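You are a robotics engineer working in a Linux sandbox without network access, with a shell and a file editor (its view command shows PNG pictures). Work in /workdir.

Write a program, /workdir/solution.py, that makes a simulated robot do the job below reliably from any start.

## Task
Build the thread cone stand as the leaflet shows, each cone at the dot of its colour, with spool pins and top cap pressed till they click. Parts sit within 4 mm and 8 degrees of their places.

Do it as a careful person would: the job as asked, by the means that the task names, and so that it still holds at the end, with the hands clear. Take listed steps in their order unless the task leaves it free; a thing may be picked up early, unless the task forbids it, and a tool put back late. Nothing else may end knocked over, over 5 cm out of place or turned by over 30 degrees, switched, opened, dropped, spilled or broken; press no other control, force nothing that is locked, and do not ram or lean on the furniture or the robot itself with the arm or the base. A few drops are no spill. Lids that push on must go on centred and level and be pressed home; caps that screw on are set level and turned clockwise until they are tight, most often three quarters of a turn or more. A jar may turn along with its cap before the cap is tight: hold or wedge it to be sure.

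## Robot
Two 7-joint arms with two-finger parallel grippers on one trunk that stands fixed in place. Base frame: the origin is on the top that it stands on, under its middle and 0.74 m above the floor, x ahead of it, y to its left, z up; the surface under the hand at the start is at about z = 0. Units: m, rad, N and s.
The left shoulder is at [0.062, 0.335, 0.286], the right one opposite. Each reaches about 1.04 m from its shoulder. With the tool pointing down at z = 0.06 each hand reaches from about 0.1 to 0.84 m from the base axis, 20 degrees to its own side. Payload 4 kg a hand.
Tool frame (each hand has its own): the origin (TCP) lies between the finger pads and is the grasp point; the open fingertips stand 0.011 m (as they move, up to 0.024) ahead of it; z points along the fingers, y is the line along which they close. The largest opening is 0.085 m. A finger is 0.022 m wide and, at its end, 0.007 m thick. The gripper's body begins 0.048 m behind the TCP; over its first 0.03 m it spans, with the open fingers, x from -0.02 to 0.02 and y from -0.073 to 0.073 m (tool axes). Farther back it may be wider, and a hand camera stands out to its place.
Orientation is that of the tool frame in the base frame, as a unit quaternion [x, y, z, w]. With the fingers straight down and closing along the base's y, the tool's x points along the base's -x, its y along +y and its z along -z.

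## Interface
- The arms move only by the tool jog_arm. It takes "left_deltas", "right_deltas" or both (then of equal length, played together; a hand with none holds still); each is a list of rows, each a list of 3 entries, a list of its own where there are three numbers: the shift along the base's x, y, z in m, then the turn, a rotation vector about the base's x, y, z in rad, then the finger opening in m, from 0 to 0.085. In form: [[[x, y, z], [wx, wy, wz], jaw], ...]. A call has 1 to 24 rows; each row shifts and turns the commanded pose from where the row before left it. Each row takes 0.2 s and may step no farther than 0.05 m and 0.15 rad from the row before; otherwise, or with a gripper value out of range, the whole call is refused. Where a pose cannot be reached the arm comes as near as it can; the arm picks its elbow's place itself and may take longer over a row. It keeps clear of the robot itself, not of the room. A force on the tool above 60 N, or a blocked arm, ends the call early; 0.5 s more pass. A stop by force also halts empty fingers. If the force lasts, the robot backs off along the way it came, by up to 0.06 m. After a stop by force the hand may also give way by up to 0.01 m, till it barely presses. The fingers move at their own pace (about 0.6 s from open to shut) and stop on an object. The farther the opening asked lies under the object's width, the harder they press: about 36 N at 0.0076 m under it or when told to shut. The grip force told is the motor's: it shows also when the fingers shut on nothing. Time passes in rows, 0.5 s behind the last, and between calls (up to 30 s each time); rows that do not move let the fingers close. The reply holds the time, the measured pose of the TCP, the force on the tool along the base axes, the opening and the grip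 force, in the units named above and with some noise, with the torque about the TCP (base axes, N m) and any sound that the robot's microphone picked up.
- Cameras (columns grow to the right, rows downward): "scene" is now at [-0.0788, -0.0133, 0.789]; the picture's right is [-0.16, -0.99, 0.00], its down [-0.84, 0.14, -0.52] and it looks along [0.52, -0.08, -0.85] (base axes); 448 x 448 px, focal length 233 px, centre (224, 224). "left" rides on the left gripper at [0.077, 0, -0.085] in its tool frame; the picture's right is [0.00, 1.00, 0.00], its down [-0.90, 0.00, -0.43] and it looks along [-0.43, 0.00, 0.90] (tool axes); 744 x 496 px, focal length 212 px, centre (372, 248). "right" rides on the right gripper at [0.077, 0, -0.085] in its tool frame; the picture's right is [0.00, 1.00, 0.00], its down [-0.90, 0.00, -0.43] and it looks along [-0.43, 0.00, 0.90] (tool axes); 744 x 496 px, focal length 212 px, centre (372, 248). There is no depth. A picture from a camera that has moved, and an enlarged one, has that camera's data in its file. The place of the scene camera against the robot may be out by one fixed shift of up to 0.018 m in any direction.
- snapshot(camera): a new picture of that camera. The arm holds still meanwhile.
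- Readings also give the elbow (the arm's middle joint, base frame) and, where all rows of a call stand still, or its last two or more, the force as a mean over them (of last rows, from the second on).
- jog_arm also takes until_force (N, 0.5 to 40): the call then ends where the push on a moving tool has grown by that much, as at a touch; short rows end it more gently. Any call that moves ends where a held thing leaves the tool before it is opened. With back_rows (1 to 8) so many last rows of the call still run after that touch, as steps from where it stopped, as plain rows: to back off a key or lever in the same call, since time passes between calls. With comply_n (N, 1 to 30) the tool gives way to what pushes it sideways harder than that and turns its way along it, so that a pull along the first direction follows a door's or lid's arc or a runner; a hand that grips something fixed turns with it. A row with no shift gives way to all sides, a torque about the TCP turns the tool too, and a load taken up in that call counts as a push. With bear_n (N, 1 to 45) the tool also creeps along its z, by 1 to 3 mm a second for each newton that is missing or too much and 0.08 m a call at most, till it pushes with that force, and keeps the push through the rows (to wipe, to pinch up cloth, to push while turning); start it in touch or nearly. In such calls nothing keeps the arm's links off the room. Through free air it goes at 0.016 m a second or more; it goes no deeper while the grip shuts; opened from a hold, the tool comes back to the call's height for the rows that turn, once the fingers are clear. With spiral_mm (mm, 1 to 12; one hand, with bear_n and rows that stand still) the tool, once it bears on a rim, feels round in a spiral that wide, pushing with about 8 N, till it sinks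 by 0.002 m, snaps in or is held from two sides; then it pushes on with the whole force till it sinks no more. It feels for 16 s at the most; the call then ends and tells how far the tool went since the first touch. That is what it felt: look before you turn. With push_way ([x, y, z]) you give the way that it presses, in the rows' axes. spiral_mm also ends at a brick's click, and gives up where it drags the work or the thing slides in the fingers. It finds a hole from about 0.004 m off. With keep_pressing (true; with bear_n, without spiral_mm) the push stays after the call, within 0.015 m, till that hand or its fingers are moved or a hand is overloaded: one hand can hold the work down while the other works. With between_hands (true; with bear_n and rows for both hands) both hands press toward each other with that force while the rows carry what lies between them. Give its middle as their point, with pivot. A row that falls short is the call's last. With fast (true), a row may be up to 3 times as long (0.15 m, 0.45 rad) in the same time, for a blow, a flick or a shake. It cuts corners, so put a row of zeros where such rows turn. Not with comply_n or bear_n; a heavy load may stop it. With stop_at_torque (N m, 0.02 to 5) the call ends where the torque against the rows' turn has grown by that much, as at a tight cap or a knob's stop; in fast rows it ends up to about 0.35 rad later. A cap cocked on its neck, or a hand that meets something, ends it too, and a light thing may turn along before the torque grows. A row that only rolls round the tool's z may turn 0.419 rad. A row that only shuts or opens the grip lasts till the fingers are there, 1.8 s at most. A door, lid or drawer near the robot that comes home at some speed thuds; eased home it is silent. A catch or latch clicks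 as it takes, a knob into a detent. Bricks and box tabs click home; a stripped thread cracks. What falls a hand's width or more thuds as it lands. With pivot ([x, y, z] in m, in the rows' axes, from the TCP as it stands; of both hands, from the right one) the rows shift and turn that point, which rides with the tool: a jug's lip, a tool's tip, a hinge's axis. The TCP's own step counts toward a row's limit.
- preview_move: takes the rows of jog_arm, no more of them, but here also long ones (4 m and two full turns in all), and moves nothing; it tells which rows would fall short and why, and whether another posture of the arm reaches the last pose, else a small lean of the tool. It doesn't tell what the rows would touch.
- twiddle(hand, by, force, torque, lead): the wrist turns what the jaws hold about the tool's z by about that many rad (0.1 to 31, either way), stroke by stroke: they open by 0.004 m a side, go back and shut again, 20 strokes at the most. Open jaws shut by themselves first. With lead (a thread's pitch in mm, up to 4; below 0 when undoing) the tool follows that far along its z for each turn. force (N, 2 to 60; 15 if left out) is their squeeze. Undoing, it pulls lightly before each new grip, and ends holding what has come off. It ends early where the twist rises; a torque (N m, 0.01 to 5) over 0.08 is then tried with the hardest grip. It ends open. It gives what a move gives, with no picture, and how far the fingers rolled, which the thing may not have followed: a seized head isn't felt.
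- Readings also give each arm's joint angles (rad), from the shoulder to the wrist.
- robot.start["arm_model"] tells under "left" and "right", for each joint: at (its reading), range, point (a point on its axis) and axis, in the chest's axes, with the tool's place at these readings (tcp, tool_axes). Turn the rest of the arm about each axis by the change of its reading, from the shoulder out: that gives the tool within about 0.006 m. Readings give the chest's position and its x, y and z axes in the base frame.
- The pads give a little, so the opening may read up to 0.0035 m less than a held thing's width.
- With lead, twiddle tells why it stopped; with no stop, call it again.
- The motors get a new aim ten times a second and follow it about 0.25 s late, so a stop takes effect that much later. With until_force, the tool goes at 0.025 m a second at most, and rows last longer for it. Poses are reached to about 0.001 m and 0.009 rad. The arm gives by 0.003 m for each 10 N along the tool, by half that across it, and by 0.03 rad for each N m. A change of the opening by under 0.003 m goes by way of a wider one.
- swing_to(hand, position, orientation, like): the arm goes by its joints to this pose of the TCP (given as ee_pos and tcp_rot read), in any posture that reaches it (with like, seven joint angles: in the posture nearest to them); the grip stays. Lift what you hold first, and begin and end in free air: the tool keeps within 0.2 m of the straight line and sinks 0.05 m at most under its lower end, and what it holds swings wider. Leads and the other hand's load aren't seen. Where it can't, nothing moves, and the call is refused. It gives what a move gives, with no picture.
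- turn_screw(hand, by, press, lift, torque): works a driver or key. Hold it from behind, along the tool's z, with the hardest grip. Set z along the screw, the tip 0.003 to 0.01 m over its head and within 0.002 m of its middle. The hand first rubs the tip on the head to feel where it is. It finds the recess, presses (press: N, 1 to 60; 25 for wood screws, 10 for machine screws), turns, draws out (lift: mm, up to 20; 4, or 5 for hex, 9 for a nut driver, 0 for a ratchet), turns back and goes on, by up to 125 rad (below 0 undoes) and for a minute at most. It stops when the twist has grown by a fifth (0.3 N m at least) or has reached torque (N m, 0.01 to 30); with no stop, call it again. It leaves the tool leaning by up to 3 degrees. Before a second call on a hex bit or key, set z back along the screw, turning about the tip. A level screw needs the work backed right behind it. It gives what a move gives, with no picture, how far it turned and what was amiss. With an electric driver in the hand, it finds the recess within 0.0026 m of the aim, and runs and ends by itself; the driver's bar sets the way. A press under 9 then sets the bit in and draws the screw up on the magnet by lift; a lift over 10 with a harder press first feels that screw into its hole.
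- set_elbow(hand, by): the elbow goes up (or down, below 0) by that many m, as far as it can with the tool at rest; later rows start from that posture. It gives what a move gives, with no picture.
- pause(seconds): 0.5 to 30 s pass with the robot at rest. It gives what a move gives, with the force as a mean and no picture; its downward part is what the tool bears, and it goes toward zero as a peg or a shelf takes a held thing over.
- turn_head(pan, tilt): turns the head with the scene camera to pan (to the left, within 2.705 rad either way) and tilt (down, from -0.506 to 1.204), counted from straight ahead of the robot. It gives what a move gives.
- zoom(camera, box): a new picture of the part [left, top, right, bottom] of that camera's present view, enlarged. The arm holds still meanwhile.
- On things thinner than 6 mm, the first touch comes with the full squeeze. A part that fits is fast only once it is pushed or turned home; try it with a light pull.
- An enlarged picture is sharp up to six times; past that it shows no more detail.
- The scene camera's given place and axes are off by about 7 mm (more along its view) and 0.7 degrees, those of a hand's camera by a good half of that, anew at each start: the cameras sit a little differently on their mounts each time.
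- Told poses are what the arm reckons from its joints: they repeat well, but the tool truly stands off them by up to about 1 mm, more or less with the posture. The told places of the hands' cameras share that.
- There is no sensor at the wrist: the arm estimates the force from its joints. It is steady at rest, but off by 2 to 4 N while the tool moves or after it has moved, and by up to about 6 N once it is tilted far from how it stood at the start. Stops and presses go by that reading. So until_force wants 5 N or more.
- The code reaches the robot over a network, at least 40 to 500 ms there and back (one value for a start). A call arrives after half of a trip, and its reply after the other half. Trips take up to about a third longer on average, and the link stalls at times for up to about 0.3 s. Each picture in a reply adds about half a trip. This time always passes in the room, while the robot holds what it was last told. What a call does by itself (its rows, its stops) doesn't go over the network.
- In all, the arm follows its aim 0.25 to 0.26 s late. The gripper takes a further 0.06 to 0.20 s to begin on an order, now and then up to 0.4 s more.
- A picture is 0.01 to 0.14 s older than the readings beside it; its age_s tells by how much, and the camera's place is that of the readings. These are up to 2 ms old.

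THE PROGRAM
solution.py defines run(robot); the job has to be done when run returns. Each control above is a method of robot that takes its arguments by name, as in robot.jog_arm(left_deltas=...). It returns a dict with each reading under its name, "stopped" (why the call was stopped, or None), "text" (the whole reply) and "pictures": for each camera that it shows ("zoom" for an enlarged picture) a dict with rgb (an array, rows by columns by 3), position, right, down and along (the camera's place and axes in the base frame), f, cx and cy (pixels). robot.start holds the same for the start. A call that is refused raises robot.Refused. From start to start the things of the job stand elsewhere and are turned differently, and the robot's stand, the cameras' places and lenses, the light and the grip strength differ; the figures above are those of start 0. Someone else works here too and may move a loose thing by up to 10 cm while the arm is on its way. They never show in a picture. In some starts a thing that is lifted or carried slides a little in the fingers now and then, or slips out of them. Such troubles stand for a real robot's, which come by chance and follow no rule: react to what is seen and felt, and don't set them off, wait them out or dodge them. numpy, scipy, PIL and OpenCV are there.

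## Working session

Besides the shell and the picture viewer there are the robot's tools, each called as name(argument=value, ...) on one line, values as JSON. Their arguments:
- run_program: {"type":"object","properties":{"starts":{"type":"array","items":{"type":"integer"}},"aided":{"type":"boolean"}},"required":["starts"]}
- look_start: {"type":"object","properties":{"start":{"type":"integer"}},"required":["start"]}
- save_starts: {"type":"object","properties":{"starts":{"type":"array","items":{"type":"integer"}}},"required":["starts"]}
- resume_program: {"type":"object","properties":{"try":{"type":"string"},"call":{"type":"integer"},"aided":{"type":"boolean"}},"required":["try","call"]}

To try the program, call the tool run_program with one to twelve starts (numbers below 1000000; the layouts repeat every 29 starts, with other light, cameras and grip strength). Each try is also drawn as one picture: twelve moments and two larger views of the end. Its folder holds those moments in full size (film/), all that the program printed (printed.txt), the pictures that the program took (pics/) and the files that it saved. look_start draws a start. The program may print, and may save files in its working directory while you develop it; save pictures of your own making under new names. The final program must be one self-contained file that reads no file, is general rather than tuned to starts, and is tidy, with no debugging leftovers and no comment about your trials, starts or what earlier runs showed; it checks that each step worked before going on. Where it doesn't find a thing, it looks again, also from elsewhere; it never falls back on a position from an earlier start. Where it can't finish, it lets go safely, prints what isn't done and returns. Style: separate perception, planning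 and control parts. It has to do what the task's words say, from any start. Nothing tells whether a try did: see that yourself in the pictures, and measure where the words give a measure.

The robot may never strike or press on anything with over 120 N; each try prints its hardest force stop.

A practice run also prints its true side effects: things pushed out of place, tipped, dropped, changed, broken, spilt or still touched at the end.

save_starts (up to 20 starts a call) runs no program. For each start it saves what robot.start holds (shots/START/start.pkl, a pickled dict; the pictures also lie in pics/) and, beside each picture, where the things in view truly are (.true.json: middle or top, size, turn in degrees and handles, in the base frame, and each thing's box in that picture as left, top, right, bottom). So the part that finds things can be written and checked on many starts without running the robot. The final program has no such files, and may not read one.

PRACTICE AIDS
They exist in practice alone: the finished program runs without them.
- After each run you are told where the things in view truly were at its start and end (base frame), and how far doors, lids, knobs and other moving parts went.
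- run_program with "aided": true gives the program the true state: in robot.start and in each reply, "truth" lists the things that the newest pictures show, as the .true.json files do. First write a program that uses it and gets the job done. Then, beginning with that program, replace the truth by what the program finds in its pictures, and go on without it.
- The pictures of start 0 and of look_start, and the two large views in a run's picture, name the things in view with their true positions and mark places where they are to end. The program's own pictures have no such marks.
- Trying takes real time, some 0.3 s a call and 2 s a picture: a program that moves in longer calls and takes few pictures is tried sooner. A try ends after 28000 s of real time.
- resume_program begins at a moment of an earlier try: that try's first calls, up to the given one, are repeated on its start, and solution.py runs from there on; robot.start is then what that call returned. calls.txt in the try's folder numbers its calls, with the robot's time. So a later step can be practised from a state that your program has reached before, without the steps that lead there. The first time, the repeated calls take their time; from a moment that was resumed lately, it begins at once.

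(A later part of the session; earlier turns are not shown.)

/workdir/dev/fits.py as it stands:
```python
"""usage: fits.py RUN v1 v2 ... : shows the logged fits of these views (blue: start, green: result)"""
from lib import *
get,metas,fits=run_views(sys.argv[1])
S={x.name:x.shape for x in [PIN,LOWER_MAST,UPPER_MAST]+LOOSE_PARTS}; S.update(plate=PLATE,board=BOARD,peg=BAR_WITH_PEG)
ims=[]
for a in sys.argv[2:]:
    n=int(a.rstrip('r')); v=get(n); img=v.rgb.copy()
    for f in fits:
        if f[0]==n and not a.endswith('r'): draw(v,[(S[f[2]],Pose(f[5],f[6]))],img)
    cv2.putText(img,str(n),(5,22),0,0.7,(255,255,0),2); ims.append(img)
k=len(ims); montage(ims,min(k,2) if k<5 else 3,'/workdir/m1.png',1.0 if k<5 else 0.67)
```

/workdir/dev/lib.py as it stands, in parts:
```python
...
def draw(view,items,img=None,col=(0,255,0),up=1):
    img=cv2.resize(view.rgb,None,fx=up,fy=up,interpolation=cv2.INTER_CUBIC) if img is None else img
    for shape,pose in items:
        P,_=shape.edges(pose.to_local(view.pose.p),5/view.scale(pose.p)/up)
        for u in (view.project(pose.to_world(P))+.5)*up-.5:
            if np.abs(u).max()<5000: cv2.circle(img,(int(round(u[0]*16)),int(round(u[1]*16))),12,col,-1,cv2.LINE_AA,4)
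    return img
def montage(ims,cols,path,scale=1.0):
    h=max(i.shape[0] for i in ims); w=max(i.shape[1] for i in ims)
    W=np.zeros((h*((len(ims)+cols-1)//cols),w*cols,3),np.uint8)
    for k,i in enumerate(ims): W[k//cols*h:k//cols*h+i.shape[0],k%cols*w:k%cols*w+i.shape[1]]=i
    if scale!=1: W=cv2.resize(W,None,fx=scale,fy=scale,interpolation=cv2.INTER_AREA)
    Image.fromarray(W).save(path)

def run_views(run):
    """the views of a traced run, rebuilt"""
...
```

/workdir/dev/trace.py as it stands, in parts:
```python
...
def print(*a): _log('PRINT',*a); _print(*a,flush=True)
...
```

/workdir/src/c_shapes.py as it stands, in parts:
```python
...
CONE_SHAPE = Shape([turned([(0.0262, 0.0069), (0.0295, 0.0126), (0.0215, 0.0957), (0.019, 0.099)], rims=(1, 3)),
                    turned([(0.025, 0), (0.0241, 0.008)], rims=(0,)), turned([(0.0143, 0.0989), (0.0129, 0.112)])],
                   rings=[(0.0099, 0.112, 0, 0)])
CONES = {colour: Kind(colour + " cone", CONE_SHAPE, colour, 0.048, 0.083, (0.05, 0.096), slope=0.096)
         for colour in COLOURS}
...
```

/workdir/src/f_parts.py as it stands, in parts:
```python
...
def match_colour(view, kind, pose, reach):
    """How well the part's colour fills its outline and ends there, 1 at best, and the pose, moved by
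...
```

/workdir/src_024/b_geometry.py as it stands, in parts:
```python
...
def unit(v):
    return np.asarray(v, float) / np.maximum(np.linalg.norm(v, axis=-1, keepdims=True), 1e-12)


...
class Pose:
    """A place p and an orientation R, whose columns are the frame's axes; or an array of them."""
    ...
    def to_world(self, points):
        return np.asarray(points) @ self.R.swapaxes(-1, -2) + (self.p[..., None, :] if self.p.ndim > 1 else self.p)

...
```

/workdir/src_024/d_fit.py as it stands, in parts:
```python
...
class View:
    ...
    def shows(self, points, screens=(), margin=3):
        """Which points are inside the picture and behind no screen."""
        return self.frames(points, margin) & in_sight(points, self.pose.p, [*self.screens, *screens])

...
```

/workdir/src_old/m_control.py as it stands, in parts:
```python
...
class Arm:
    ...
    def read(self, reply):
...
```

View /workdir/m1.png

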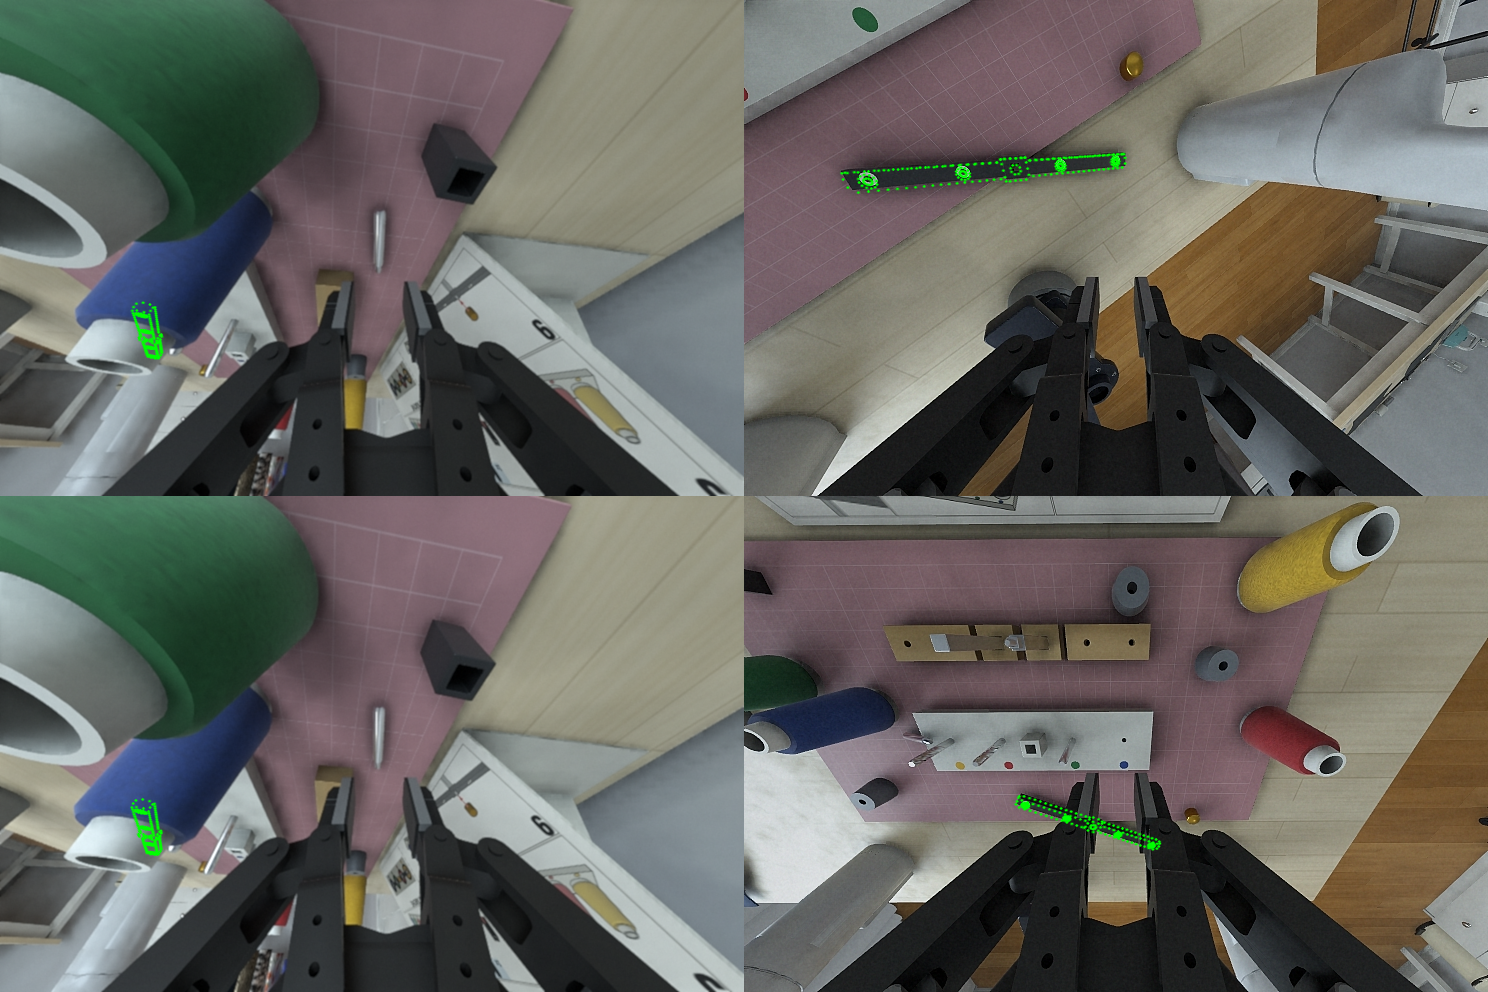

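```bash
cd /workdir/dev; grep -n "blue cone" ../runs/024_start18/log.txt | cut -c1-200 | sed -n 3,12p; python3 fits.py 024_start18 22r 23r 24 25 26 27
```

```text
24:[79s c53]   forget blue cone(0.442,0.163,0.062 T0 r0.85) 
276:[974s c573] == STEP blue cone 0.118
277:[974s c573]   choose blue cone(0.399,0.181,0.062 T0 r0.85)  right cost 0.1 pitch 0 tooltilt 0 open 0.068 hold [ 0.   0.  92.3]  cpu 1.1
279:[979s c576]   forget blue cone(0.399,0.181,0.062 T0 r0.85) 
280:[979s c576]   choose blue cone(0.375,0.193,0.062 T0 r0.77)  right cost 0.1 pitch 0 tooltilt 0 open 0.068 hold [ 0.   0.  92.3]  cpu 1.3
282:[984s c581]   inspected v140 blue cone(0.375,0.192,0.062 T0 r0.73) cpu 0.5
283:[984s c581]   choose blue cone(0.375,0.192,0.062 T0 r0.73) insp right cost 0.1 pitch 0 tooltilt 0 open 0.068 hold [ 0.   0.  92.3]  cpu 1.1
```

View /workdir/m1.png

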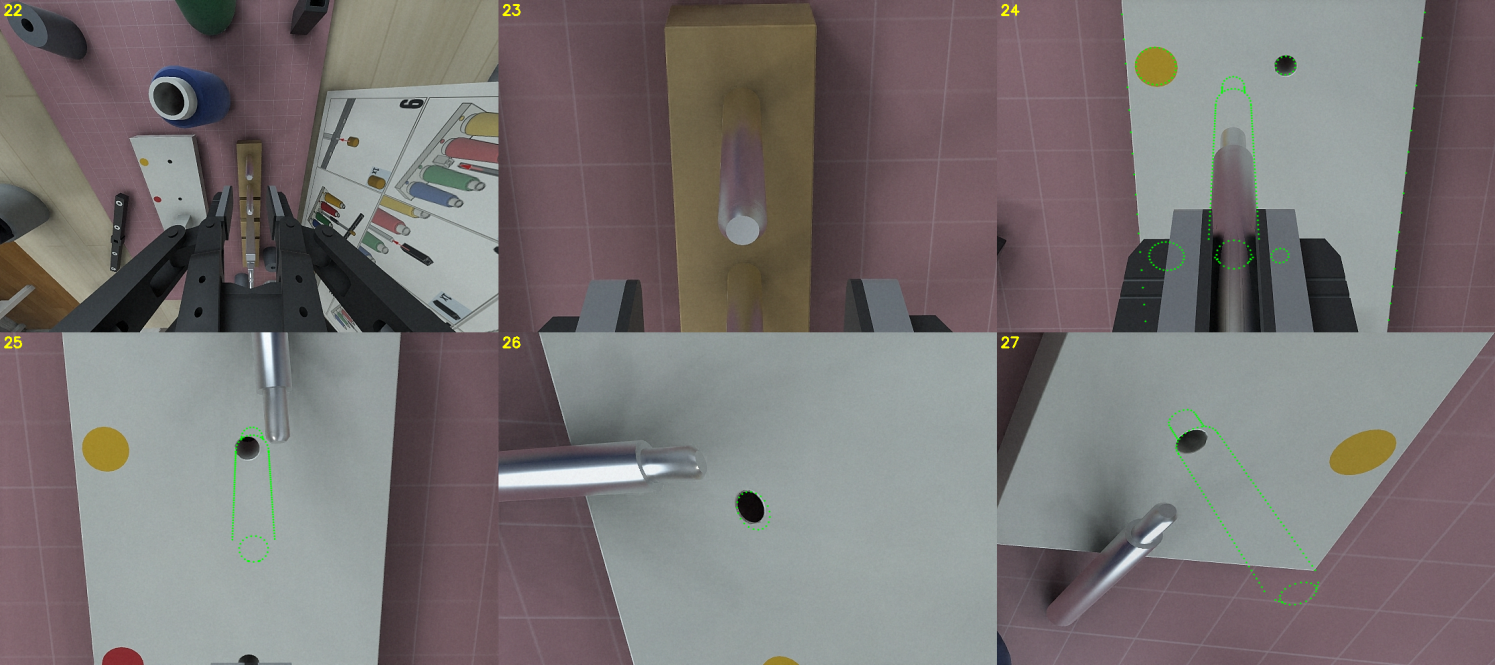

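```bash
cd /workdir/dev; cat > v18.py <<'EOF'
exec(open('/workdir/dev/lib.py').read())
g,m,f=run_views('024_start18'); ims=[]
for n in (22,29,43,67):
    v=g(n)
    im=draw(v,[(CONE_SHAPE,Pose([0.399,0.181,0.006]))],col=(255,0,0)); ims.append(draw(v,[(CONE_SHAPE,Pose([0.375,0.193,0.006]))],img=im))
montage(ims,2,'/workdir/m1.png')
EOF
timeout 100 python3 v18.py; grep -c "feel" ../runs/024_start*/log.txt; grep -h "touch_down" ../runs/02[0-4]_start*/log.txt | awk '{print $4}' | sort -n | awk '{a[NR]=$1} END{print NR; for(i=1;i<=NR;i++) if (a[i]>3||a[i]<-2) printf "%s ", a[i]}'; echo; grep -h "feel . False\|feel .. False" ../runs/02[0-4]_start*/log.txt | head -20
```

```text
../runs/024_start0/log.txt:29
../runs/024_start11/log.txt:31
../runs/024_start18/log.txt:28
../runs/024_start19/log.txt:27
../runs/024_start37/log.txt:85
../runs/024_start40/log.txt:46
../runs/024_start7/log.txt:25
../runs/024_start8/log.txt:27
145
4.0 5.4 11.4 25.3 30.6 
[431s c258]    feel 10 False [ 0.1 -0.1  0.8] F [4.0, 0.0, 5.9]
[814s c438]    feel 10 False [ 0.9 -0.3 -1.7] F [-3.5, 3.7, 10.1]
[732s c389]    feel 10 False [-0.  -0.5 -2.2] F [0.6, -1.2, 7.6]
[620s c400]    feel 6 False [-0.   0.4 -0.4] F [-1.2, 1.0, 4.1]
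[699s c446]    feel 6 False [ 0.8 -0.9 -1.7] F [-2.2, 1.5, 3.9]
[602s c358]    feel 10 False [ 1.3 -0.3 -1.2] F [-1.2, 0.9, 7.5]
[785s c427]    feel 10 False [ 0.8 -0.5 -2.2] F [-1.1, 0.0, 6.7]
[919s c497]    feel 10 False [ 0.5 -0.2 -1.5] F [0.5, 0.8, 8.3]
[104s c68]    feel 6 False [ 0.3 -0.3 -4.9] F [-0.3, 1.2, 3.4]
[441s c237]    feel 6 False [ 0.9 -0.2 -0.4] F [2.9, -2.1, 3.7]
[694s c376]    feel 10 False [ 0.5  0.6 -0.1] F [-0.6, -1.1, 7.3]
[736s c398]    feel 10 False [ 0.3  0.3 -1.8] F [-1.0, -2.3, 5.3]
```

View /workdir/m1.png

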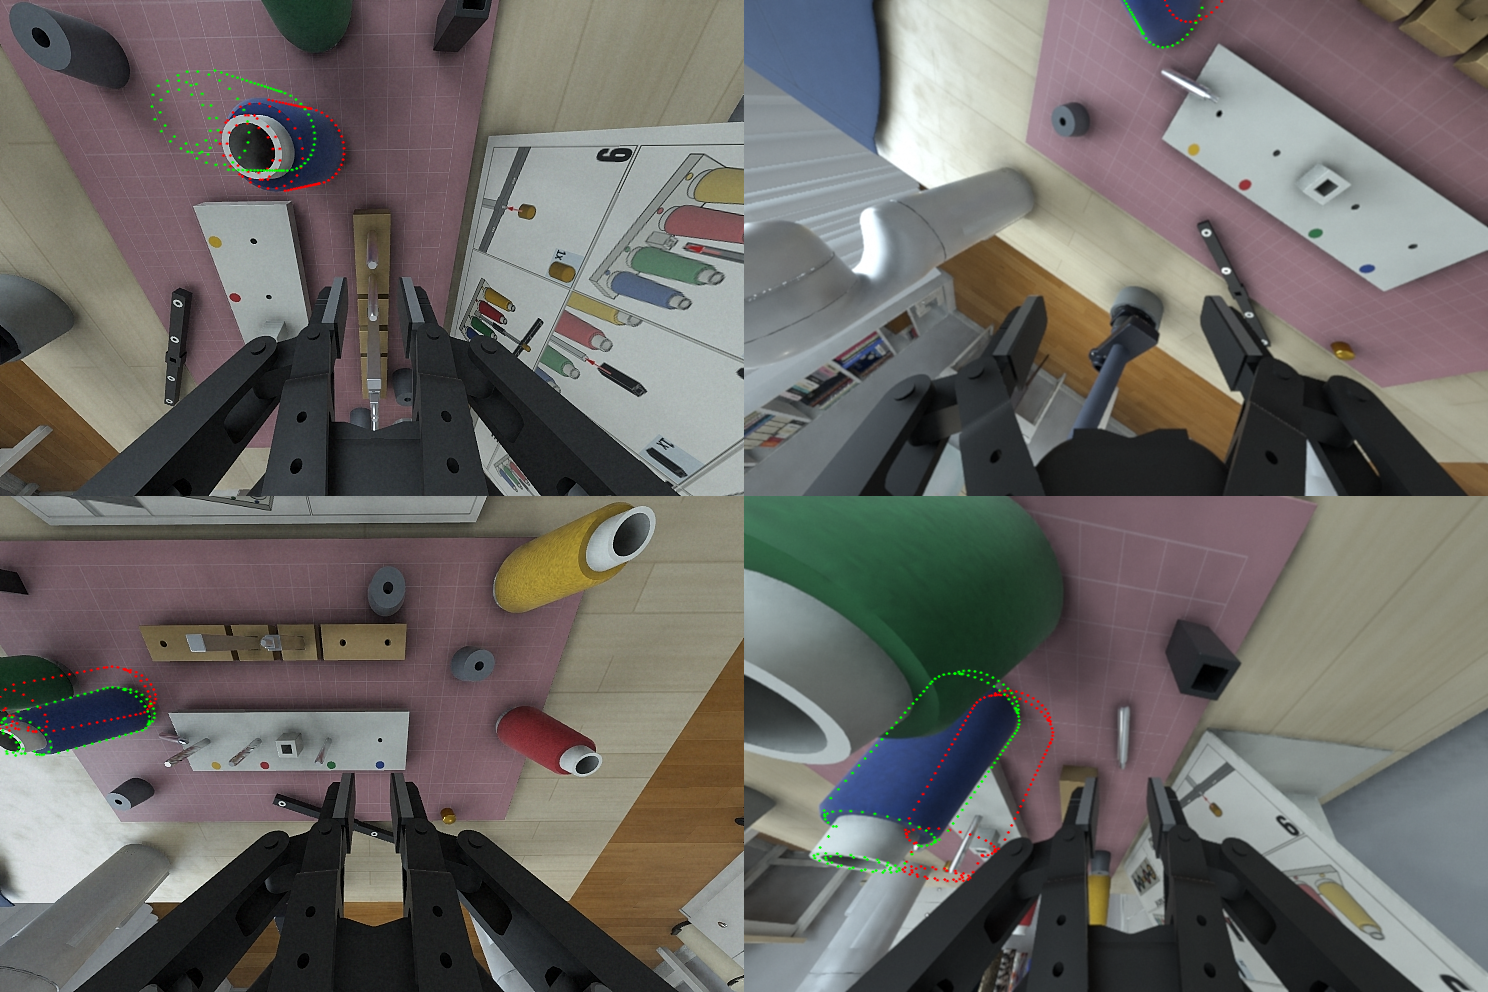

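```bash
cd /workdir/dev; grep -h -B2 -A8 "touch_down \(11.4\|30.6\|5.4\)" ../runs/02[0-4]_start*/log.txt | cut -c1-150; cat > v18.py <<'EOF'
exec(open('/workdir/dev/lib.py').read())
g,m,f=run_views('024_start18'); ims=[]
k=CONES['blue']
for n in range(22,70):
    if 'zoom' in g(n).file: continue
    v=g(n); out=[]
    for p in ([0.399,0.181,0.006],[0.375,0.193,0.006]):
        pose=Pose(p); s,q=match_colour(v,k,pose,0.012); out.append('%.2f %4.1f'%(s,1000*np.linalg.norm(q.p-pose.p)))
    print(n,v.meta['cam'],'shown %.2f'%v.shows(pose.to_world(CONE_SHAPE.corners)).mean(),'steep %.2f'%unit(v.pose.p-pose.p-0.05*Z)[2],out)
EOF
timeout 100 python3 v18.py
```

```text
[213s c131]   take True width 0.0088 q [ 0.6  0.7 -0.2  1.6  0.2  0.9  0.5]
[224s c135]    feel 6 True [ 0.2  0.5 19.4] F [-0.2, -0.1, 0.6]
[225s c136]    touch_down 5.4 gauge
[226s c139]    held v32 d [-1.2 -0.2 -0. ] rot [ 0.1 -1.  -0. ] sup 0.54
[226s c139]    fit sight_in plate v32 d [ 0.5 -0.3  0.1] rot [0.1 0.4 0. ] sup 0.69 shown 0.24
[234s c142]    feel 6 True [-0.2  0.1 12.3] F [-0.7, 1.1, 0.7]
[243s c146]    feel 6 True [-0.7  0.8  5.9] F [0.3, 0.3, 1.2]
[245s c147]    feel 10 True [-0.4  1.1  4.6] F [-0.5, -1.0, 1.8]
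[245s c147]   slide_in True q [ 0.7  0.5 -0.1  2.   0.1  0.6  0.1]
[248s c148]     jog_arm {'until_force': 24} ['heard: snap']
[251s c152]    fit confirm spool pin v33 d [-0.2  0.1 -0.6] rot [-0.1  0.1  0. ] sup 0.68 shown 0.77
--
[712s c457]   take True width 0.0084 q [ 0.2  0.9 -0.3  1.1  0.2  1.2  1.1]
[717s c460]    feel 6 True [ 0.3  0.4 44.6] F [-1.5, 0.4, 1.3]
[718s c461]    touch_down 30.6 gauge
[719s c464]    held v124 d [ 0.4  0.3 -0.1] rot [0.1 0.  0. ] sup 0.67
[719s c464]    fit sight_in mast joiner v124 d [-0.2 -0.5  0. ] rot [ 0.1 -0.1 -1. ] sup 0.82 shown 0.88
[731s c467]    feel 6 True [ 0.4 -0.2 -0. ] F [-1.3, -0.7, 0.4]
[731s c467]   slide_in True q [ 0.4  0.9 -0.3  0.7  0.2  1.6  1. ]
[733s c470]    fit confirm upper mast v125 d [ 0.1 -1.   1.1] rot [-0.1  0.2  0. ] sup 0.71 shown 0.84
[733s c470] == STEP guide bar 0
[733s c470]   choose guide bar(0.430,-0.110,0.011 T0 r1.00)  left cost 5.2 pitch 0 tooltilt 0 open 0.042 hold [ 0.   0.  25.7]  cpu 0.2
[733s c470]   look left [ 0.43  -0.11   0.011]
--
[882s c492]   take True width 0.0121 q [ 0.5  0.5 -0.1  1.7  0.1  0.9 -0.6]
[891s c495]    feel 6 True [-0.3  0.2 25.4] F [-0.9, -0.3, 1.7]
[892s c496]    touch_down 11.4 gauge
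[896s c499]    held v126 d [ 0.2 -0.9 -0.2] rot [ 0.4 -0.6 -0.1] sup 0.48
[896s c499]    fit sight_in plate v126 d [-0.6 -0.4  0. ] rot [ 0.1 -0.1 -0. ] sup 0.87 shown 0.24
[910s c503]    feel 6 True [ 0.1 -0.3 -0.1] F [-0.5, 0.7, 1.0]
[910s c503]   slide_in True q [ 0.7  0.3  0.1  2.1 -0.   0.8 -2.2]
[913s c506]    fit confirm lower mast v127 d [ 0.1  1.  -0.9] rot [ 0.5  0.  -0. ] sup 0.81 shown 0.77
[913s c506] == STEP mast joiner 0
[913s c506]   choose mast joiner(0.207,0.100,0.030 T1 r0.77)  right cost 0.1 pitch 0 tooltilt 1 open 0.040 hold [ 0.   0.  51.1]  cpu 0.4
[913s c506]   look right [0.207 0.1   0.03 ]
22 right shown 1.00 steep 0.90 ['0.79  3.4', '0.41 12.5']
29 left shown 0.26 steep 0.93 ['0.11 10.6', '0.32  4.6']
30 left shown 1.00 steep 0.91 ['0.42 15.1', '0.78  3.4']
31 left shown 0.96 steep 0.83 ['0.54 11.5', '0.79  3.4']
35 left shown 0.00 steep 0.62 ['0.00  0.0', '0.00  0.0']
39 right shown 0.14 steep 0.27 ['0.11 39.0', '0.13 32.8']
43 right shown 0.92 steep 0.57 ['0.47 11.4', '0.83  3.4']
45 right shown 0.28 steep 0.57 ['0.13 12.7', '0.16  3.2']
46 right shown 1.00 steep 0.89 ['0.43 13.6', '0.84  0.0']
48 right shown 0.29 steep 0.89 ['0.18 11.5', '0.29  2.4']
49 right shown 0.00 steep 0.75 ['-0.00 12.5', '0.00 11.9']
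50 right shown 0.35 steep 0.68 ['0.27 16.5', '0.34  0.0']
52 right shown 0.00 steep 0.68 ['0.00  0.0', '0.00  0.0']
54 right shown 0.93 steep 0.59 ['0.39 17.7', '0.59  0.0']
55 right shown 0.39 steep 0.89 ['0.24 13.4', '0.42  2.5']
57 right shown 1.00 steep 0.89 ['0.42 13.9', '0.81  0.0']
59 right shown 1.00 steep 0.89 ['0.34 12.4', '0.85  0.0']
60 right shown 1.00 steep 0.94 ['0.35 14.7', '0.79  0.0']
62 right shown 1.00 steep 0.71 ['0.81 20.7', '0.82  0.0']
65 left shown 1.00 steep 0.90 ['0.52 12.3', '0.81  3.4']
67 left shown 1.00 steep 0.53 ['0.36 15.8', '0.72  3.5']
68 right shown 0.00 steep 0.54 ['0.00  0.0', '0.00  0.0']
69 right shown 0.00 steep 0.57 ['0.00  0.0', '0.00  0.0']
```

```bash
cd /workdir; tail -42 runs/024_start11/log.txt | cut -c1-200; grep -h -A8 "take True" runs/02[0-4]_start*/log.txt | grep -A7 "held v.*" | grep -B3 -A1 "fit confirm top cap" | head -0; for f in runs/02[0-4]_start*/log.txt; do echo $f; awk '/STEP top cap/{p=1} p' $f | grep "choose\|feel\|heard\|press" | cut -c1-140 | tail -6; done
```

```text
[814s c446]    fit sight_in mast joiner v106 d [-0.2 -1.5  0. ] rot [-0.  -0.   0.3] sup 0.74 shown 0.74
[827s c449]    feel 6 True [-0.2 -0.5 -0.1] F [-2.3, -1.6, -0.1]
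[827s c449]   slide_in True q [ 0.5  0.5 -0.6  1.7  0.3  1.1  0.4]
[830s c452]    fit confirm upper mast v107 d [ 1.2 -0.4  0.4] rot [ 0.1 -0.4 -0. ] sup 0.62 shown 0.84
[830s c452] == STEP guide bar 0
[830s c452]   choose guide bar(0.190,-0.150,0.011 T0 r1.00)  left cost 2.8 pitch 0 tooltilt 0 open 0.042 hold [ 0.   0.  25.7]  cpu 0.3
[830s c452]   look left [ 0.19  -0.15   0.011]
[834s c456]   inspected v109 guide bar(0.191,-0.151,0.011 T0 r0.79) cpu 0.6
[834s c456]   choose guide bar(0.191,-0.151,0.011 T0 r0.79) insp left cost 2.9 pitch 0 tooltilt 0 open 0.042 hold [ 0.   0.  25.7]  cpu 0.3
[840s c460]    fit refit guide bar v111 d [ 0.2  0.1 -0.3] rot [ 0. -0. -0.] sup 0.83 shown 0.99
[848s c464]   take True width 0.0221 q [ 1.   0.8 -0.5  1.6  0.4  0.8 -0.1]
[853s c467]    held v112 d [0.2 0.8 0.5] rot [-0.  -0.3 -0. ] sup 0.80
[853s c467]    fit sight_in upper mast v112 d [-1.3  0.1  0. ] rot [0.  0.1 0.1] sup 0.62 shown 0.80
[865s c470]    feel 6 True [ 0.8 -0.6 -0.2] F [-0.3, -1.8, 0.6]
[865s c470]   slide_in True q [ 0.5  0.4 -0.6  1.6  0.2  1.2  0.4]
[868s c473]    fit confirm guide bar v113 d [ 1.  -0.2 -0.2] rot [0.1 0.  0. ] sup 0.77 shown 0.98
[868s c473] == STEP top cap 0
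[868s c473]   choose top cap(0.054,-0.208,0.011 T90 r0.81)  right cost 4.3 pitch -45 tooltilt 45 open 0.042 hold [16.2  0.  26.2]  cpu 1.0
[868s c473]   look right [ 0.051 -0.206  0.011]
[868s c473]   park left
[888s c482]   inspected v115 top cap(0.055,-0.211,0.010 T0 r0.74) cpu 0.2
[888s c482]   choose top cap(0.055,-0.211,0.010 T0 r0.74) insp right cost 2.6 pitch 35 tooltilt 35 open 0.042 hold [-4.8  0.  27.4]  cpu 0.8
[894s c486]    fit refit top cap v117 d [-0.7 -0.7 -0.5] rot [0. 0. 0.] sup 0.67 shown 1.00
[903s c490]   take True width 0.0216 q [ 1.1  0.7 -0.3  2.4  0.   0.7 -0.3]
[908s c493]    held v118 d [0.2 0.4 1. ] rot [-0.   1.9  0.3] sup 0.64
[908s c493]    fit sight_in peg v118 d [ 1.7 -0.3  0. ] rot [-0.   0.  -0.1] sup 0.58 shown 0.17
[916s c496]    feel 6 True [-0.3 -0.2  6.7] F [0.0, 0.9, 1.1]
[919s c497]    feel 10 False [ 0.5 -0.2 -1.5] F [0.5, 0.8, 8.3]
[919s c497]   slide_in True q [ 0.6  0.6  0.1  1.4 -0.5  1.6 -0.7]
[922s c498]    feel 24 True [ 0.4  0.2 18.7] F [0.7, 0.2, 4.1]
[934s c507]    fit confirm top cap v119 d [-2.5  1.6  0.6] rot [0.1 0.1 0. ] sup 0.68 shown 1.00
[934s c507] == REVIEW
[934s c507]   look right [ 0.332 -0.02   0.13 ]
[936s c510]    fit refit yellow cone v120 d [-0.2  1.2 -0.3] rot [0.2 0.1 0. ] sup 0.81 shown 0.90
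[936s c510]    fit refit top cap v120 d [ 0.5 -0.7 -0.3] rot [-0.  0. -0.] sup 0.74 shown 0.57
[936s c510]    fit refit guide bar v120 d [ 0.5  0.5 -0. ] rot [0.  0.  0.4] sup 0.83 shown 0.55
[936s c510]    fit refit yellow cone v120 d [ 0.4  1.5 -0.2] rot [ 0.2  0.1 -0. ] sup 0.78 shown 0.60
[936s c510]    fit refit yellow cone v120 d [ 2.2 -1.4 -0.1] rot [-0.2  0.1 -0. ] sup 0.82 shown 0.53
[936s c510]    fit refit yellow cone v120 d [ 2.  -0.7 -0.3] rot [-0.1  0.1 -0. ] sup 0.81 shown 0.89
[936s c510]   park right
[946s c514] PRINT Not in place: top cap (no click heard).
[946s c514] end, cpu 92
runs/020_start1/log.txt
[844s c485]   choose top cap(0.230,-0.151,0.017 T90 r0.78)  left cost 4.5 pitch 55 tooltilt 35 open 0.042 hold [-16.9   0.   21.9] STAGE cpu
[865s c493]   choose top cap(0.230,-0.153,0.016 T0 r0.59) insp left cost 0.4 pitch 0 tooltilt 0 open 0.042 hold [ 0.   0.  30.7]  cpu 0.6
[892s c507]    feel 6 True [ 0.4 -0.4  0.8] F [0.9, 0.0, 2.1]
[895s c508]     jog_arm {'until_force': 24} ['heard: snap']
[895s c508]    feel 24 True [ 1.1 -0.8 13.6] F [0.6, 0.0, 2.9]
runs/020_start10/log.txt
[736s c442]   choose top cap(0.128,-0.257,0.011 T90 r0.83)  left cost 11.7 pitch 90 tooltilt 15 open 0.042 hold [-23.   0.  10.] STAGE cpu 2
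[743s c446]   choose top cap(0.129,-0.261,0.010 T0 r0.72) insp right cost 3.1 pitch 35 tooltilt 35 open 0.042 hold [-13.2   0.   28.8]  cpu 
[790s c471]    feel 6 True [ 0.3 -0.5  6.5] F [-0.9, -1.7, 2.4]
[793s c472]    feel 10 True [0.7 0.2 2.4] F [-1.1, -1.2, 3.8]
[796s c473]    feel 24 True [ 0.   0.5 14.5] F [-0.6, 0.7, 3.2]
[805s c481]     jog_arm {} ['heard: snap']
runs/020_start4/log.txt
[726s c437]   choose top cap(0.195,-0.176,0.016 T0 r0.68)  left cost 0.8 pitch 0 tooltilt 0 open 0.042 hold [ 0.   0.  30.7]  cpu 0.7
[746s c446]   choose top cap(0.197,-0.177,0.016 T0 r0.69) insp left cost 0.4 pitch 0 tooltilt 0 open 0.042 hold [ 0.   0.  30.7]  cpu 0.7
[771s c460]    feel 6 True [ 0.6 -1.1  0.7] F [0.5, 1.2, 0.6]
[774s c461]     jog_arm {'until_force': 24} ['heard: snap']
runs/020_start5/log.txt
[749s c437]   choose top cap(0.146,-0.225,0.010 T2 r0.81)  left cost 2.7 pitch 0 tooltilt 2 open 0.042 hold [ 0.  0. 33.]  cpu 0.9
[753s c441]   choose top cap(0.144,-0.223,0.010 T0 r0.69) insp left cost 2.7 pitch 0 tooltilt 0 open 0.042 hold [ 0.  0. 33.]  cpu 0.9
[780s c455]    feel 6 True [-0.  -0.6  0.5] F [-1.2, -1.0, 2.3]
[782s c456]     jog_arm {'until_force': 24} ['heard: snap']
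runs/020_start6/log.txt
[899s c484]   choose top cap(0.192,-0.203,0.017 T90 r0.78)  right cost 4.3 pitch -45 tooltilt 45 open 0.042 hold [16.2  0.  26.2]  cpu 0.8
[919s c493]   choose top cap(0.190,-0.204,0.016 T0 r0.60) insp left cost 1.2 pitch 0 tooltilt 0 open 0.042 hold [ 0.   0.  30.7]  cpu 0.8
[964s c511]    feel 6 True [ 0.5 -0.1  0.4] F [-0.7, 1.0, 2.0]
[967s c512]     jog_arm {'until_force': 24} ['heard: snap']
runs/020_start7/log.txt
[2165s c1105]   choose top cap(0.198,-0.211,0.017 T90 r0.76)  left cost 4.4 pitch 55 tooltilt 35 open 0.042 hold [-16.9   0.   21.9] STAGE c
[2188s c1114]   choose top cap(0.198,-0.215,0.016 T0 r0.62) insp left cost 0.8 pitch 0 tooltilt 0 open 0.042 hold [ 0.   0.  30.7]  cpu 0.8
[2218s c1128]    feel 6 True [ 0.2 -0.6  0.8] F [-0.3, 1.4, 3.2]
[2221s c1129]     jog_arm {'until_force': 24} ['heard: snap']
runs/020_start8/log.txt
[751s c418]   choose top cap(0.129,-0.336,0.010 T0 r0.83)  right cost 4.8 pitch 45 tooltilt 45 open 0.042 hold [-16.2   0.   26.2]  cpu 0.7
[770s c427]   choose top cap(0.128,-0.335,0.010 T0 r0.86) insp right cost 4.4 pitch 45 tooltilt 45 open 0.042 hold [-16.2   0.   26.2]  cpu 
runs/020_start9/log.txt
[657s c411]   choose top cap(0.098,-0.231,0.011 T90 r0.75)  right cost 6.3 pitch 55 tooltilt 38 open 0.042 hold [-22.3   0.   18.3] STAGE cp
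[665s c415]   choose top cap(0.097,-0.232,0.010 T0 r0.75) insp right cost 2.7 pitch 35 tooltilt 35 open 0.042 hold [-4.8  0.  27.4]  cpu 0.7
runs/021_start0/log.txt
[890s c520]   choose top cap(0.152,-0.371,0.014 T21 r0.56)  right cost 4.9 pitch 55 tooltilt 34 open 0.042 hold [-13.5   0.   26.8]  cpu 0.8
[908s c529]   choose top cap(0.152,-0.371,0.011 T86 r0.75) NO WAYS
[918s c532]   choose top cap(0.460,-0.059,0.036 T0 r0.41)  right cost 0.5 pitch 0 tooltilt 0 open 0.042 hold [ 0.   0.  30.7]  cpu 1.7
[927s c540]   choose top cap(0.459,0.010,0.037 T90 r0.39)  right cost 6.0 pitch 70 tooltilt 20 open 0.042 hold [-19.4   0.   17.1] STAGE cpu
[946s c554]   choose top cap(0.148,-0.370,0.010 T0 r0.71)  right cost 5.5 pitch 45 tooltilt 45 open 0.031 hold [-10.4   0.   28.9]  cpu 2.0
[952s c558]   choose top cap(0.152,-0.371,0.011 T88 r0.63) NO WAYS
runs/021_start11/log.txt
[867s c460]   choose top cap(0.054,-0.207,0.011 T90 r0.79)  right cost 3.9 pitch -45 tooltilt 45 open 0.042 hold [16.2  0.  26.2]  cpu 1.1
[876s c467]   choose top cap(0.055,-0.211,0.010 T0 r0.73) insp right cost 2.8 pitch 35 tooltilt 35 open 0.042 hold [-6.9  0.  30.4]  cpu 0.9
[905s c481]    feel 6 True [0.2 0.6 2. ] F [0.6, 0.2, 1.8]
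[908s c482]     jog_arm {'until_force': 24} ['heard: snap']
runs/021_start13/log.txt
[750s c421]   choose top cap(0.065,-0.118,0.011 T90 r0.80)  left cost 7.6 pitch 90 tooltilt 0 open 0.042 hold [-17.   0.  10.] STAGE cpu 3.0
[781s c439]   choose top cap(0.063,-0.122,0.010 T0 r0.72) insp left cost 0.4 pitch 0 tooltilt 0 open 0.042 hold [ 0.   0.  30.7]  cpu 0.6
[807s c453]    feel 6 True [ 0.2 -0.5  1. ] F [2.2, 1.7, 1.1]
[810s c454]     jog_arm {'until_force': 24} ['heard: snap']
runs/021_start14/log.txt
[903s c453]   choose top cap(0.191,-0.294,0.017 T90 r0.76)  right cost 4.3 pitch -45 tooltilt 45 open 0.042 hold [16.2  0.  26.2]  cpu 1.2
[924s c462]   choose top cap(0.194,-0.297,0.016 T0 r0.66) insp right cost 2.2 pitch 24 tooltilt 24 open 0.042 hold [-9.3  0.  31. ]  cpu 1.0
[955s c476]    feel 6 True [0.1 1.2 0.5] F [-0.7, 0.3, 1.1]
[958s c477]     jog_arm {'until_force': 24} ['heard: snap']
runs/021_start17/log.txt
[766s c491]   choose top cap(0.410,-0.230,0.010 T0 r1.00)  left cost 2.7 pitch 0 tooltilt 0 open 0.042 hold [ 0.   0.  30.7]  cpu 0.9
[771s c495]   choose top cap(0.409,-0.231,0.010 T0 r0.73) insp left cost 2.7 pitch 12 tooltilt 12 open 0.042 hold [-4.3  0.  30.2]  cpu 0.8
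[799s c510]    feel 6 True [ 0.2 -0.6  0.7] F [-0.1, 0.6, 1.1]
[802s c511]     jog_arm {'until_force': 24} ['heard: snap']
runs/021_start3/log.txt
[759s c428]   choose top cap(0.181,-0.199,0.016 T0 r0.76)  right cost 1.0 pitch 24 tooltilt 24 open 0.042 hold [-8.4  0.  28.9]  cpu 0.8
[763s c432]   choose top cap(0.181,-0.199,0.016 T0 r0.64) insp right cost 1.0 pitch 24 tooltilt 24 open 0.042 hold [-8.4  0.  28.9]  cpu 0.6
[788s c446]    feel 6 True [0.6 0.8 6.3] F [-0.7, 3.5, 1.5]
[791s c447]    feel 10 True [-0.7 -0.4  1.8] F [-0.8, 1.8, 2.1]
[802s c455]     jog_arm {'until_force': 8} ['heard: snap']
[802s c455]    feel 8 True [-0.2  0.6  5.6] F [-1.0, 2.5, 2.4]
runs/021_start8/log.txt
[760s c411]   choose top cap(0.128,-0.336,0.010 T0 r0.83)  right cost 4.8 pitch 45 tooltilt 45 open 0.042 hold [-16.2   0.   26.2]  cpu 0.7
[780s c421]   choose top cap(0.127,-0.335,0.010 T0 r0.86) insp right cost 5.7 pitch 45 tooltilt 45 open 0.042 hold [-16.2   0.   26.2] STAGE
[1000s c988]    feel 6 True [-0.4  0.  27.3] F [1.7, 1.2, 4.3]
runs/021_start9/log.txt
[694s c410]   choose top cap(0.098,-0.231,0.011 T90 r0.67)  right cost 6.3 pitch 55 tooltilt 38 open 0.042 hold [-22.3   0.   18.3] STAGE cp
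[703s c414]   choose top cap(0.097,-0.233,0.010 T0 r0.74) insp right cost 2.6 pitch 35 tooltilt 35 open 0.042 hold [-13.2   0.   28.8]  cpu 
[730s c428]    feel 6 True [ 0.1 -0.1  0.7] F [-1.1, -2.7, 0.2]
[733s c429]     jog_arm {'until_force': 24} ['heard: snap']
runs/024_start0/log.txt
[759s c474]   choose top cap(0.189,0.011,0.017 T90 r0.61) insp left cost 4.9 pitch -55 tooltilt 38 open 0.042 hold [22.3  0.  18.3] STAGE cp
[787s c488]    feel 5 True [-0.1 -0.6  4.3] F [-0.3, 1.0, 3.0]
[790s c490]   choose top cap(0.410,0.130,0.017 T90 r1.00)  left cost 3.9 pitch -45 tooltilt 45 open 0.042 hold [16.2  0.  26.2]  cpu 0.9
[794s c494]   choose top cap(0.414,0.130,0.017 T90 r0.58) insp left cost 3.9 pitch -45 tooltilt 45 open 0.042 hold [16.2  0.  26.2]  cpu 1.1
[822s c511]    feel 6 True [ 0.6 -0.1 -0. ] F [-0.2, -1.1, 2.3]
[825s c512]     jog_arm {'until_force': 24} ['heard: snap']
runs/024_start11/log.txt
[868s c473]   choose top cap(0.054,-0.208,0.011 T90 r0.81)  right cost 4.3 pitch -45 tooltilt 45 open 0.042 hold [16.2  0.  26.2]  cpu 1.0
[888s c482]   choose top cap(0.055,-0.211,0.010 T0 r0.74) insp right cost 2.6 pitch 35 tooltilt 35 open 0.042 hold [-4.8  0.  27.4]  cpu 0.8
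[916s c496]    feel 6 True [-0.3 -0.2  6.7] F [0.0, 0.9, 1.1]
[919s c497]    feel 10 False [ 0.5 -0.2 -1.5] F [0.5, 0.8, 8.3]
[922s c498]    feel 24 True [ 0.4  0.2 18.7] F [0.7, 0.2, 4.1]
[946s c514] PRINT Not in place: top cap (no click heard).
runs/024_start18/log.txt
[1171s c690]   choose top cap(0.186,-0.252,0.017 T90 r0.80)  right cost 4.3 pitch -45 tooltilt 45 open 0.042 hold [16.2  0.  26.2]  cpu 1.0
[1188s c698]   choose top cap(0.186,-0.256,0.016 T0 r0.73) insp right cost 1.6 pitch 24 tooltilt 24 open 0.042 hold [-8.4  0.  28.9]  cpu 0.
[1214s c712]    feel 6 True [ 0.2 -0.3  1.4] F [0.1, -1.1, 2.0]
[1217s c713]     jog_arm {'until_force': 24} ['heard: snap']
runs/024_start19/log.txt
[827s c446]   choose top cap(0.924,-0.076,0.017 T90 r0.81) NO WAYS
[842s c450]   choose top cap(0.927,-0.074,0.016 T0 r0.64) insp right cost 3.7 pitch 45 tooltilt 45 open 0.042 hold [-7.8  0.  26.2]  cpu 0.6
[872s c464]    feel 6 True [1.  0.7 1.3] F [-0.5, -2.6, 1.6]
[875s c465]     jog_arm {'until_force': 24} ['heard: snap']
runs/024_start37/log.txt
[1418s c771]    feel 5 True [0.9 0.4 4. ] F [-3.4, 0.0, 1.2]
[1421s c773]   choose top cap(0.410,0.130,0.017 T90 r1.00)  right cost 2.5 pitch 24 tooltilt 66 open 0.042 hold [-14.8   0.   28.6]  cpu 0.8
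[1427s c777]   choose top cap(0.412,0.131,0.017 T90 r0.66) insp right cost 2.4 pitch 24 tooltilt 66 open 0.042 hold [-14.8   0.   28.6]  cpu
[1459s c792]    feel 6 True [0.9 0.6 2.1] F [-1.6, -0.2, 2.2]
[1462s c793]     jog_arm {'until_force': 24} ['heard: snap']
[1462s c793]    feel 24 True [ 0.3 -0.3 13.9] F [-3.3, -1.1, 3.4]
runs/024_start40/log.txt
[1029s c609]   choose top cap(0.054,-0.214,0.010 T0 r0.84)  left cost 2.8 pitch 0 tooltilt 0 open 0.042 hold [ 0.   0.  30.7]  cpu 1.1
[1035s c613]   choose top cap(0.054,-0.211,0.010 T0 r0.72) insp left cost 2.7 pitch 0 tooltilt 0 open 0.042 hold [ 0.   0.  30.7]  cpu 0.9
[1064s c629]    feel 6 True [ 0.5 -0.1  1. ] F [1.1, -0.6, 0.3]
[1066s c630]     jog_arm {'until_force': 24} ['heard: snap']
runs/024_start7/log.txt
[883s c454]   choose top cap(0.198,-0.212,0.017 T90 r0.79)  left cost 4.3 pitch -55 tooltilt 35 open 0.042 hold [16.9  0.  21.9] STAGE cpu 3
[910s c464]   choose top cap(0.198,-0.214,0.016 T0 r0.69) insp left cost 0.8 pitch 0 tooltilt 0 open 0.042 hold [ 0.   0.  30.7]  cpu 0.7
[940s c478]    feel 6 True [ 0.2 -0.6  0.3] F [0.1, -0.4, 3.6]
[943s c479]     jog_arm {'until_force': 24} ['heard: snap']
runs/024_start8/log.txt
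[739s c407]   choose top cap(0.131,-0.334,0.010 T179 r0.76) insp right cost 13.0 pitch -135 tooltilt 46 open 0.042 hold [18.4  0.  -8.4] STA
[774s c425]   choose top cap(0.410,0.130,0.017 T90 r1.00)  right cost 3.9 pitch -45 tooltilt 45 open 0.042 hold [16.2  0.  26.2]  cpu 0.9
[779s c429]   choose top cap(0.409,0.128,0.017 T90 r0.57) insp right cost 3.9 pitch -45 tooltilt 45 open 0.042 hold [16.2  0.  26.2]  cpu 0.
[808s c443]    feel 6 True [-0.2  0.5  0.7] F [-0.1, -0.9, 2.6]
[811s c444]     jog_arm {'until_force': 24} ['heard: snap']
[811s c444]    feel 24 True [ 0.1  0.8 13.4] F [-0.3, 0.4, 2.5]
```

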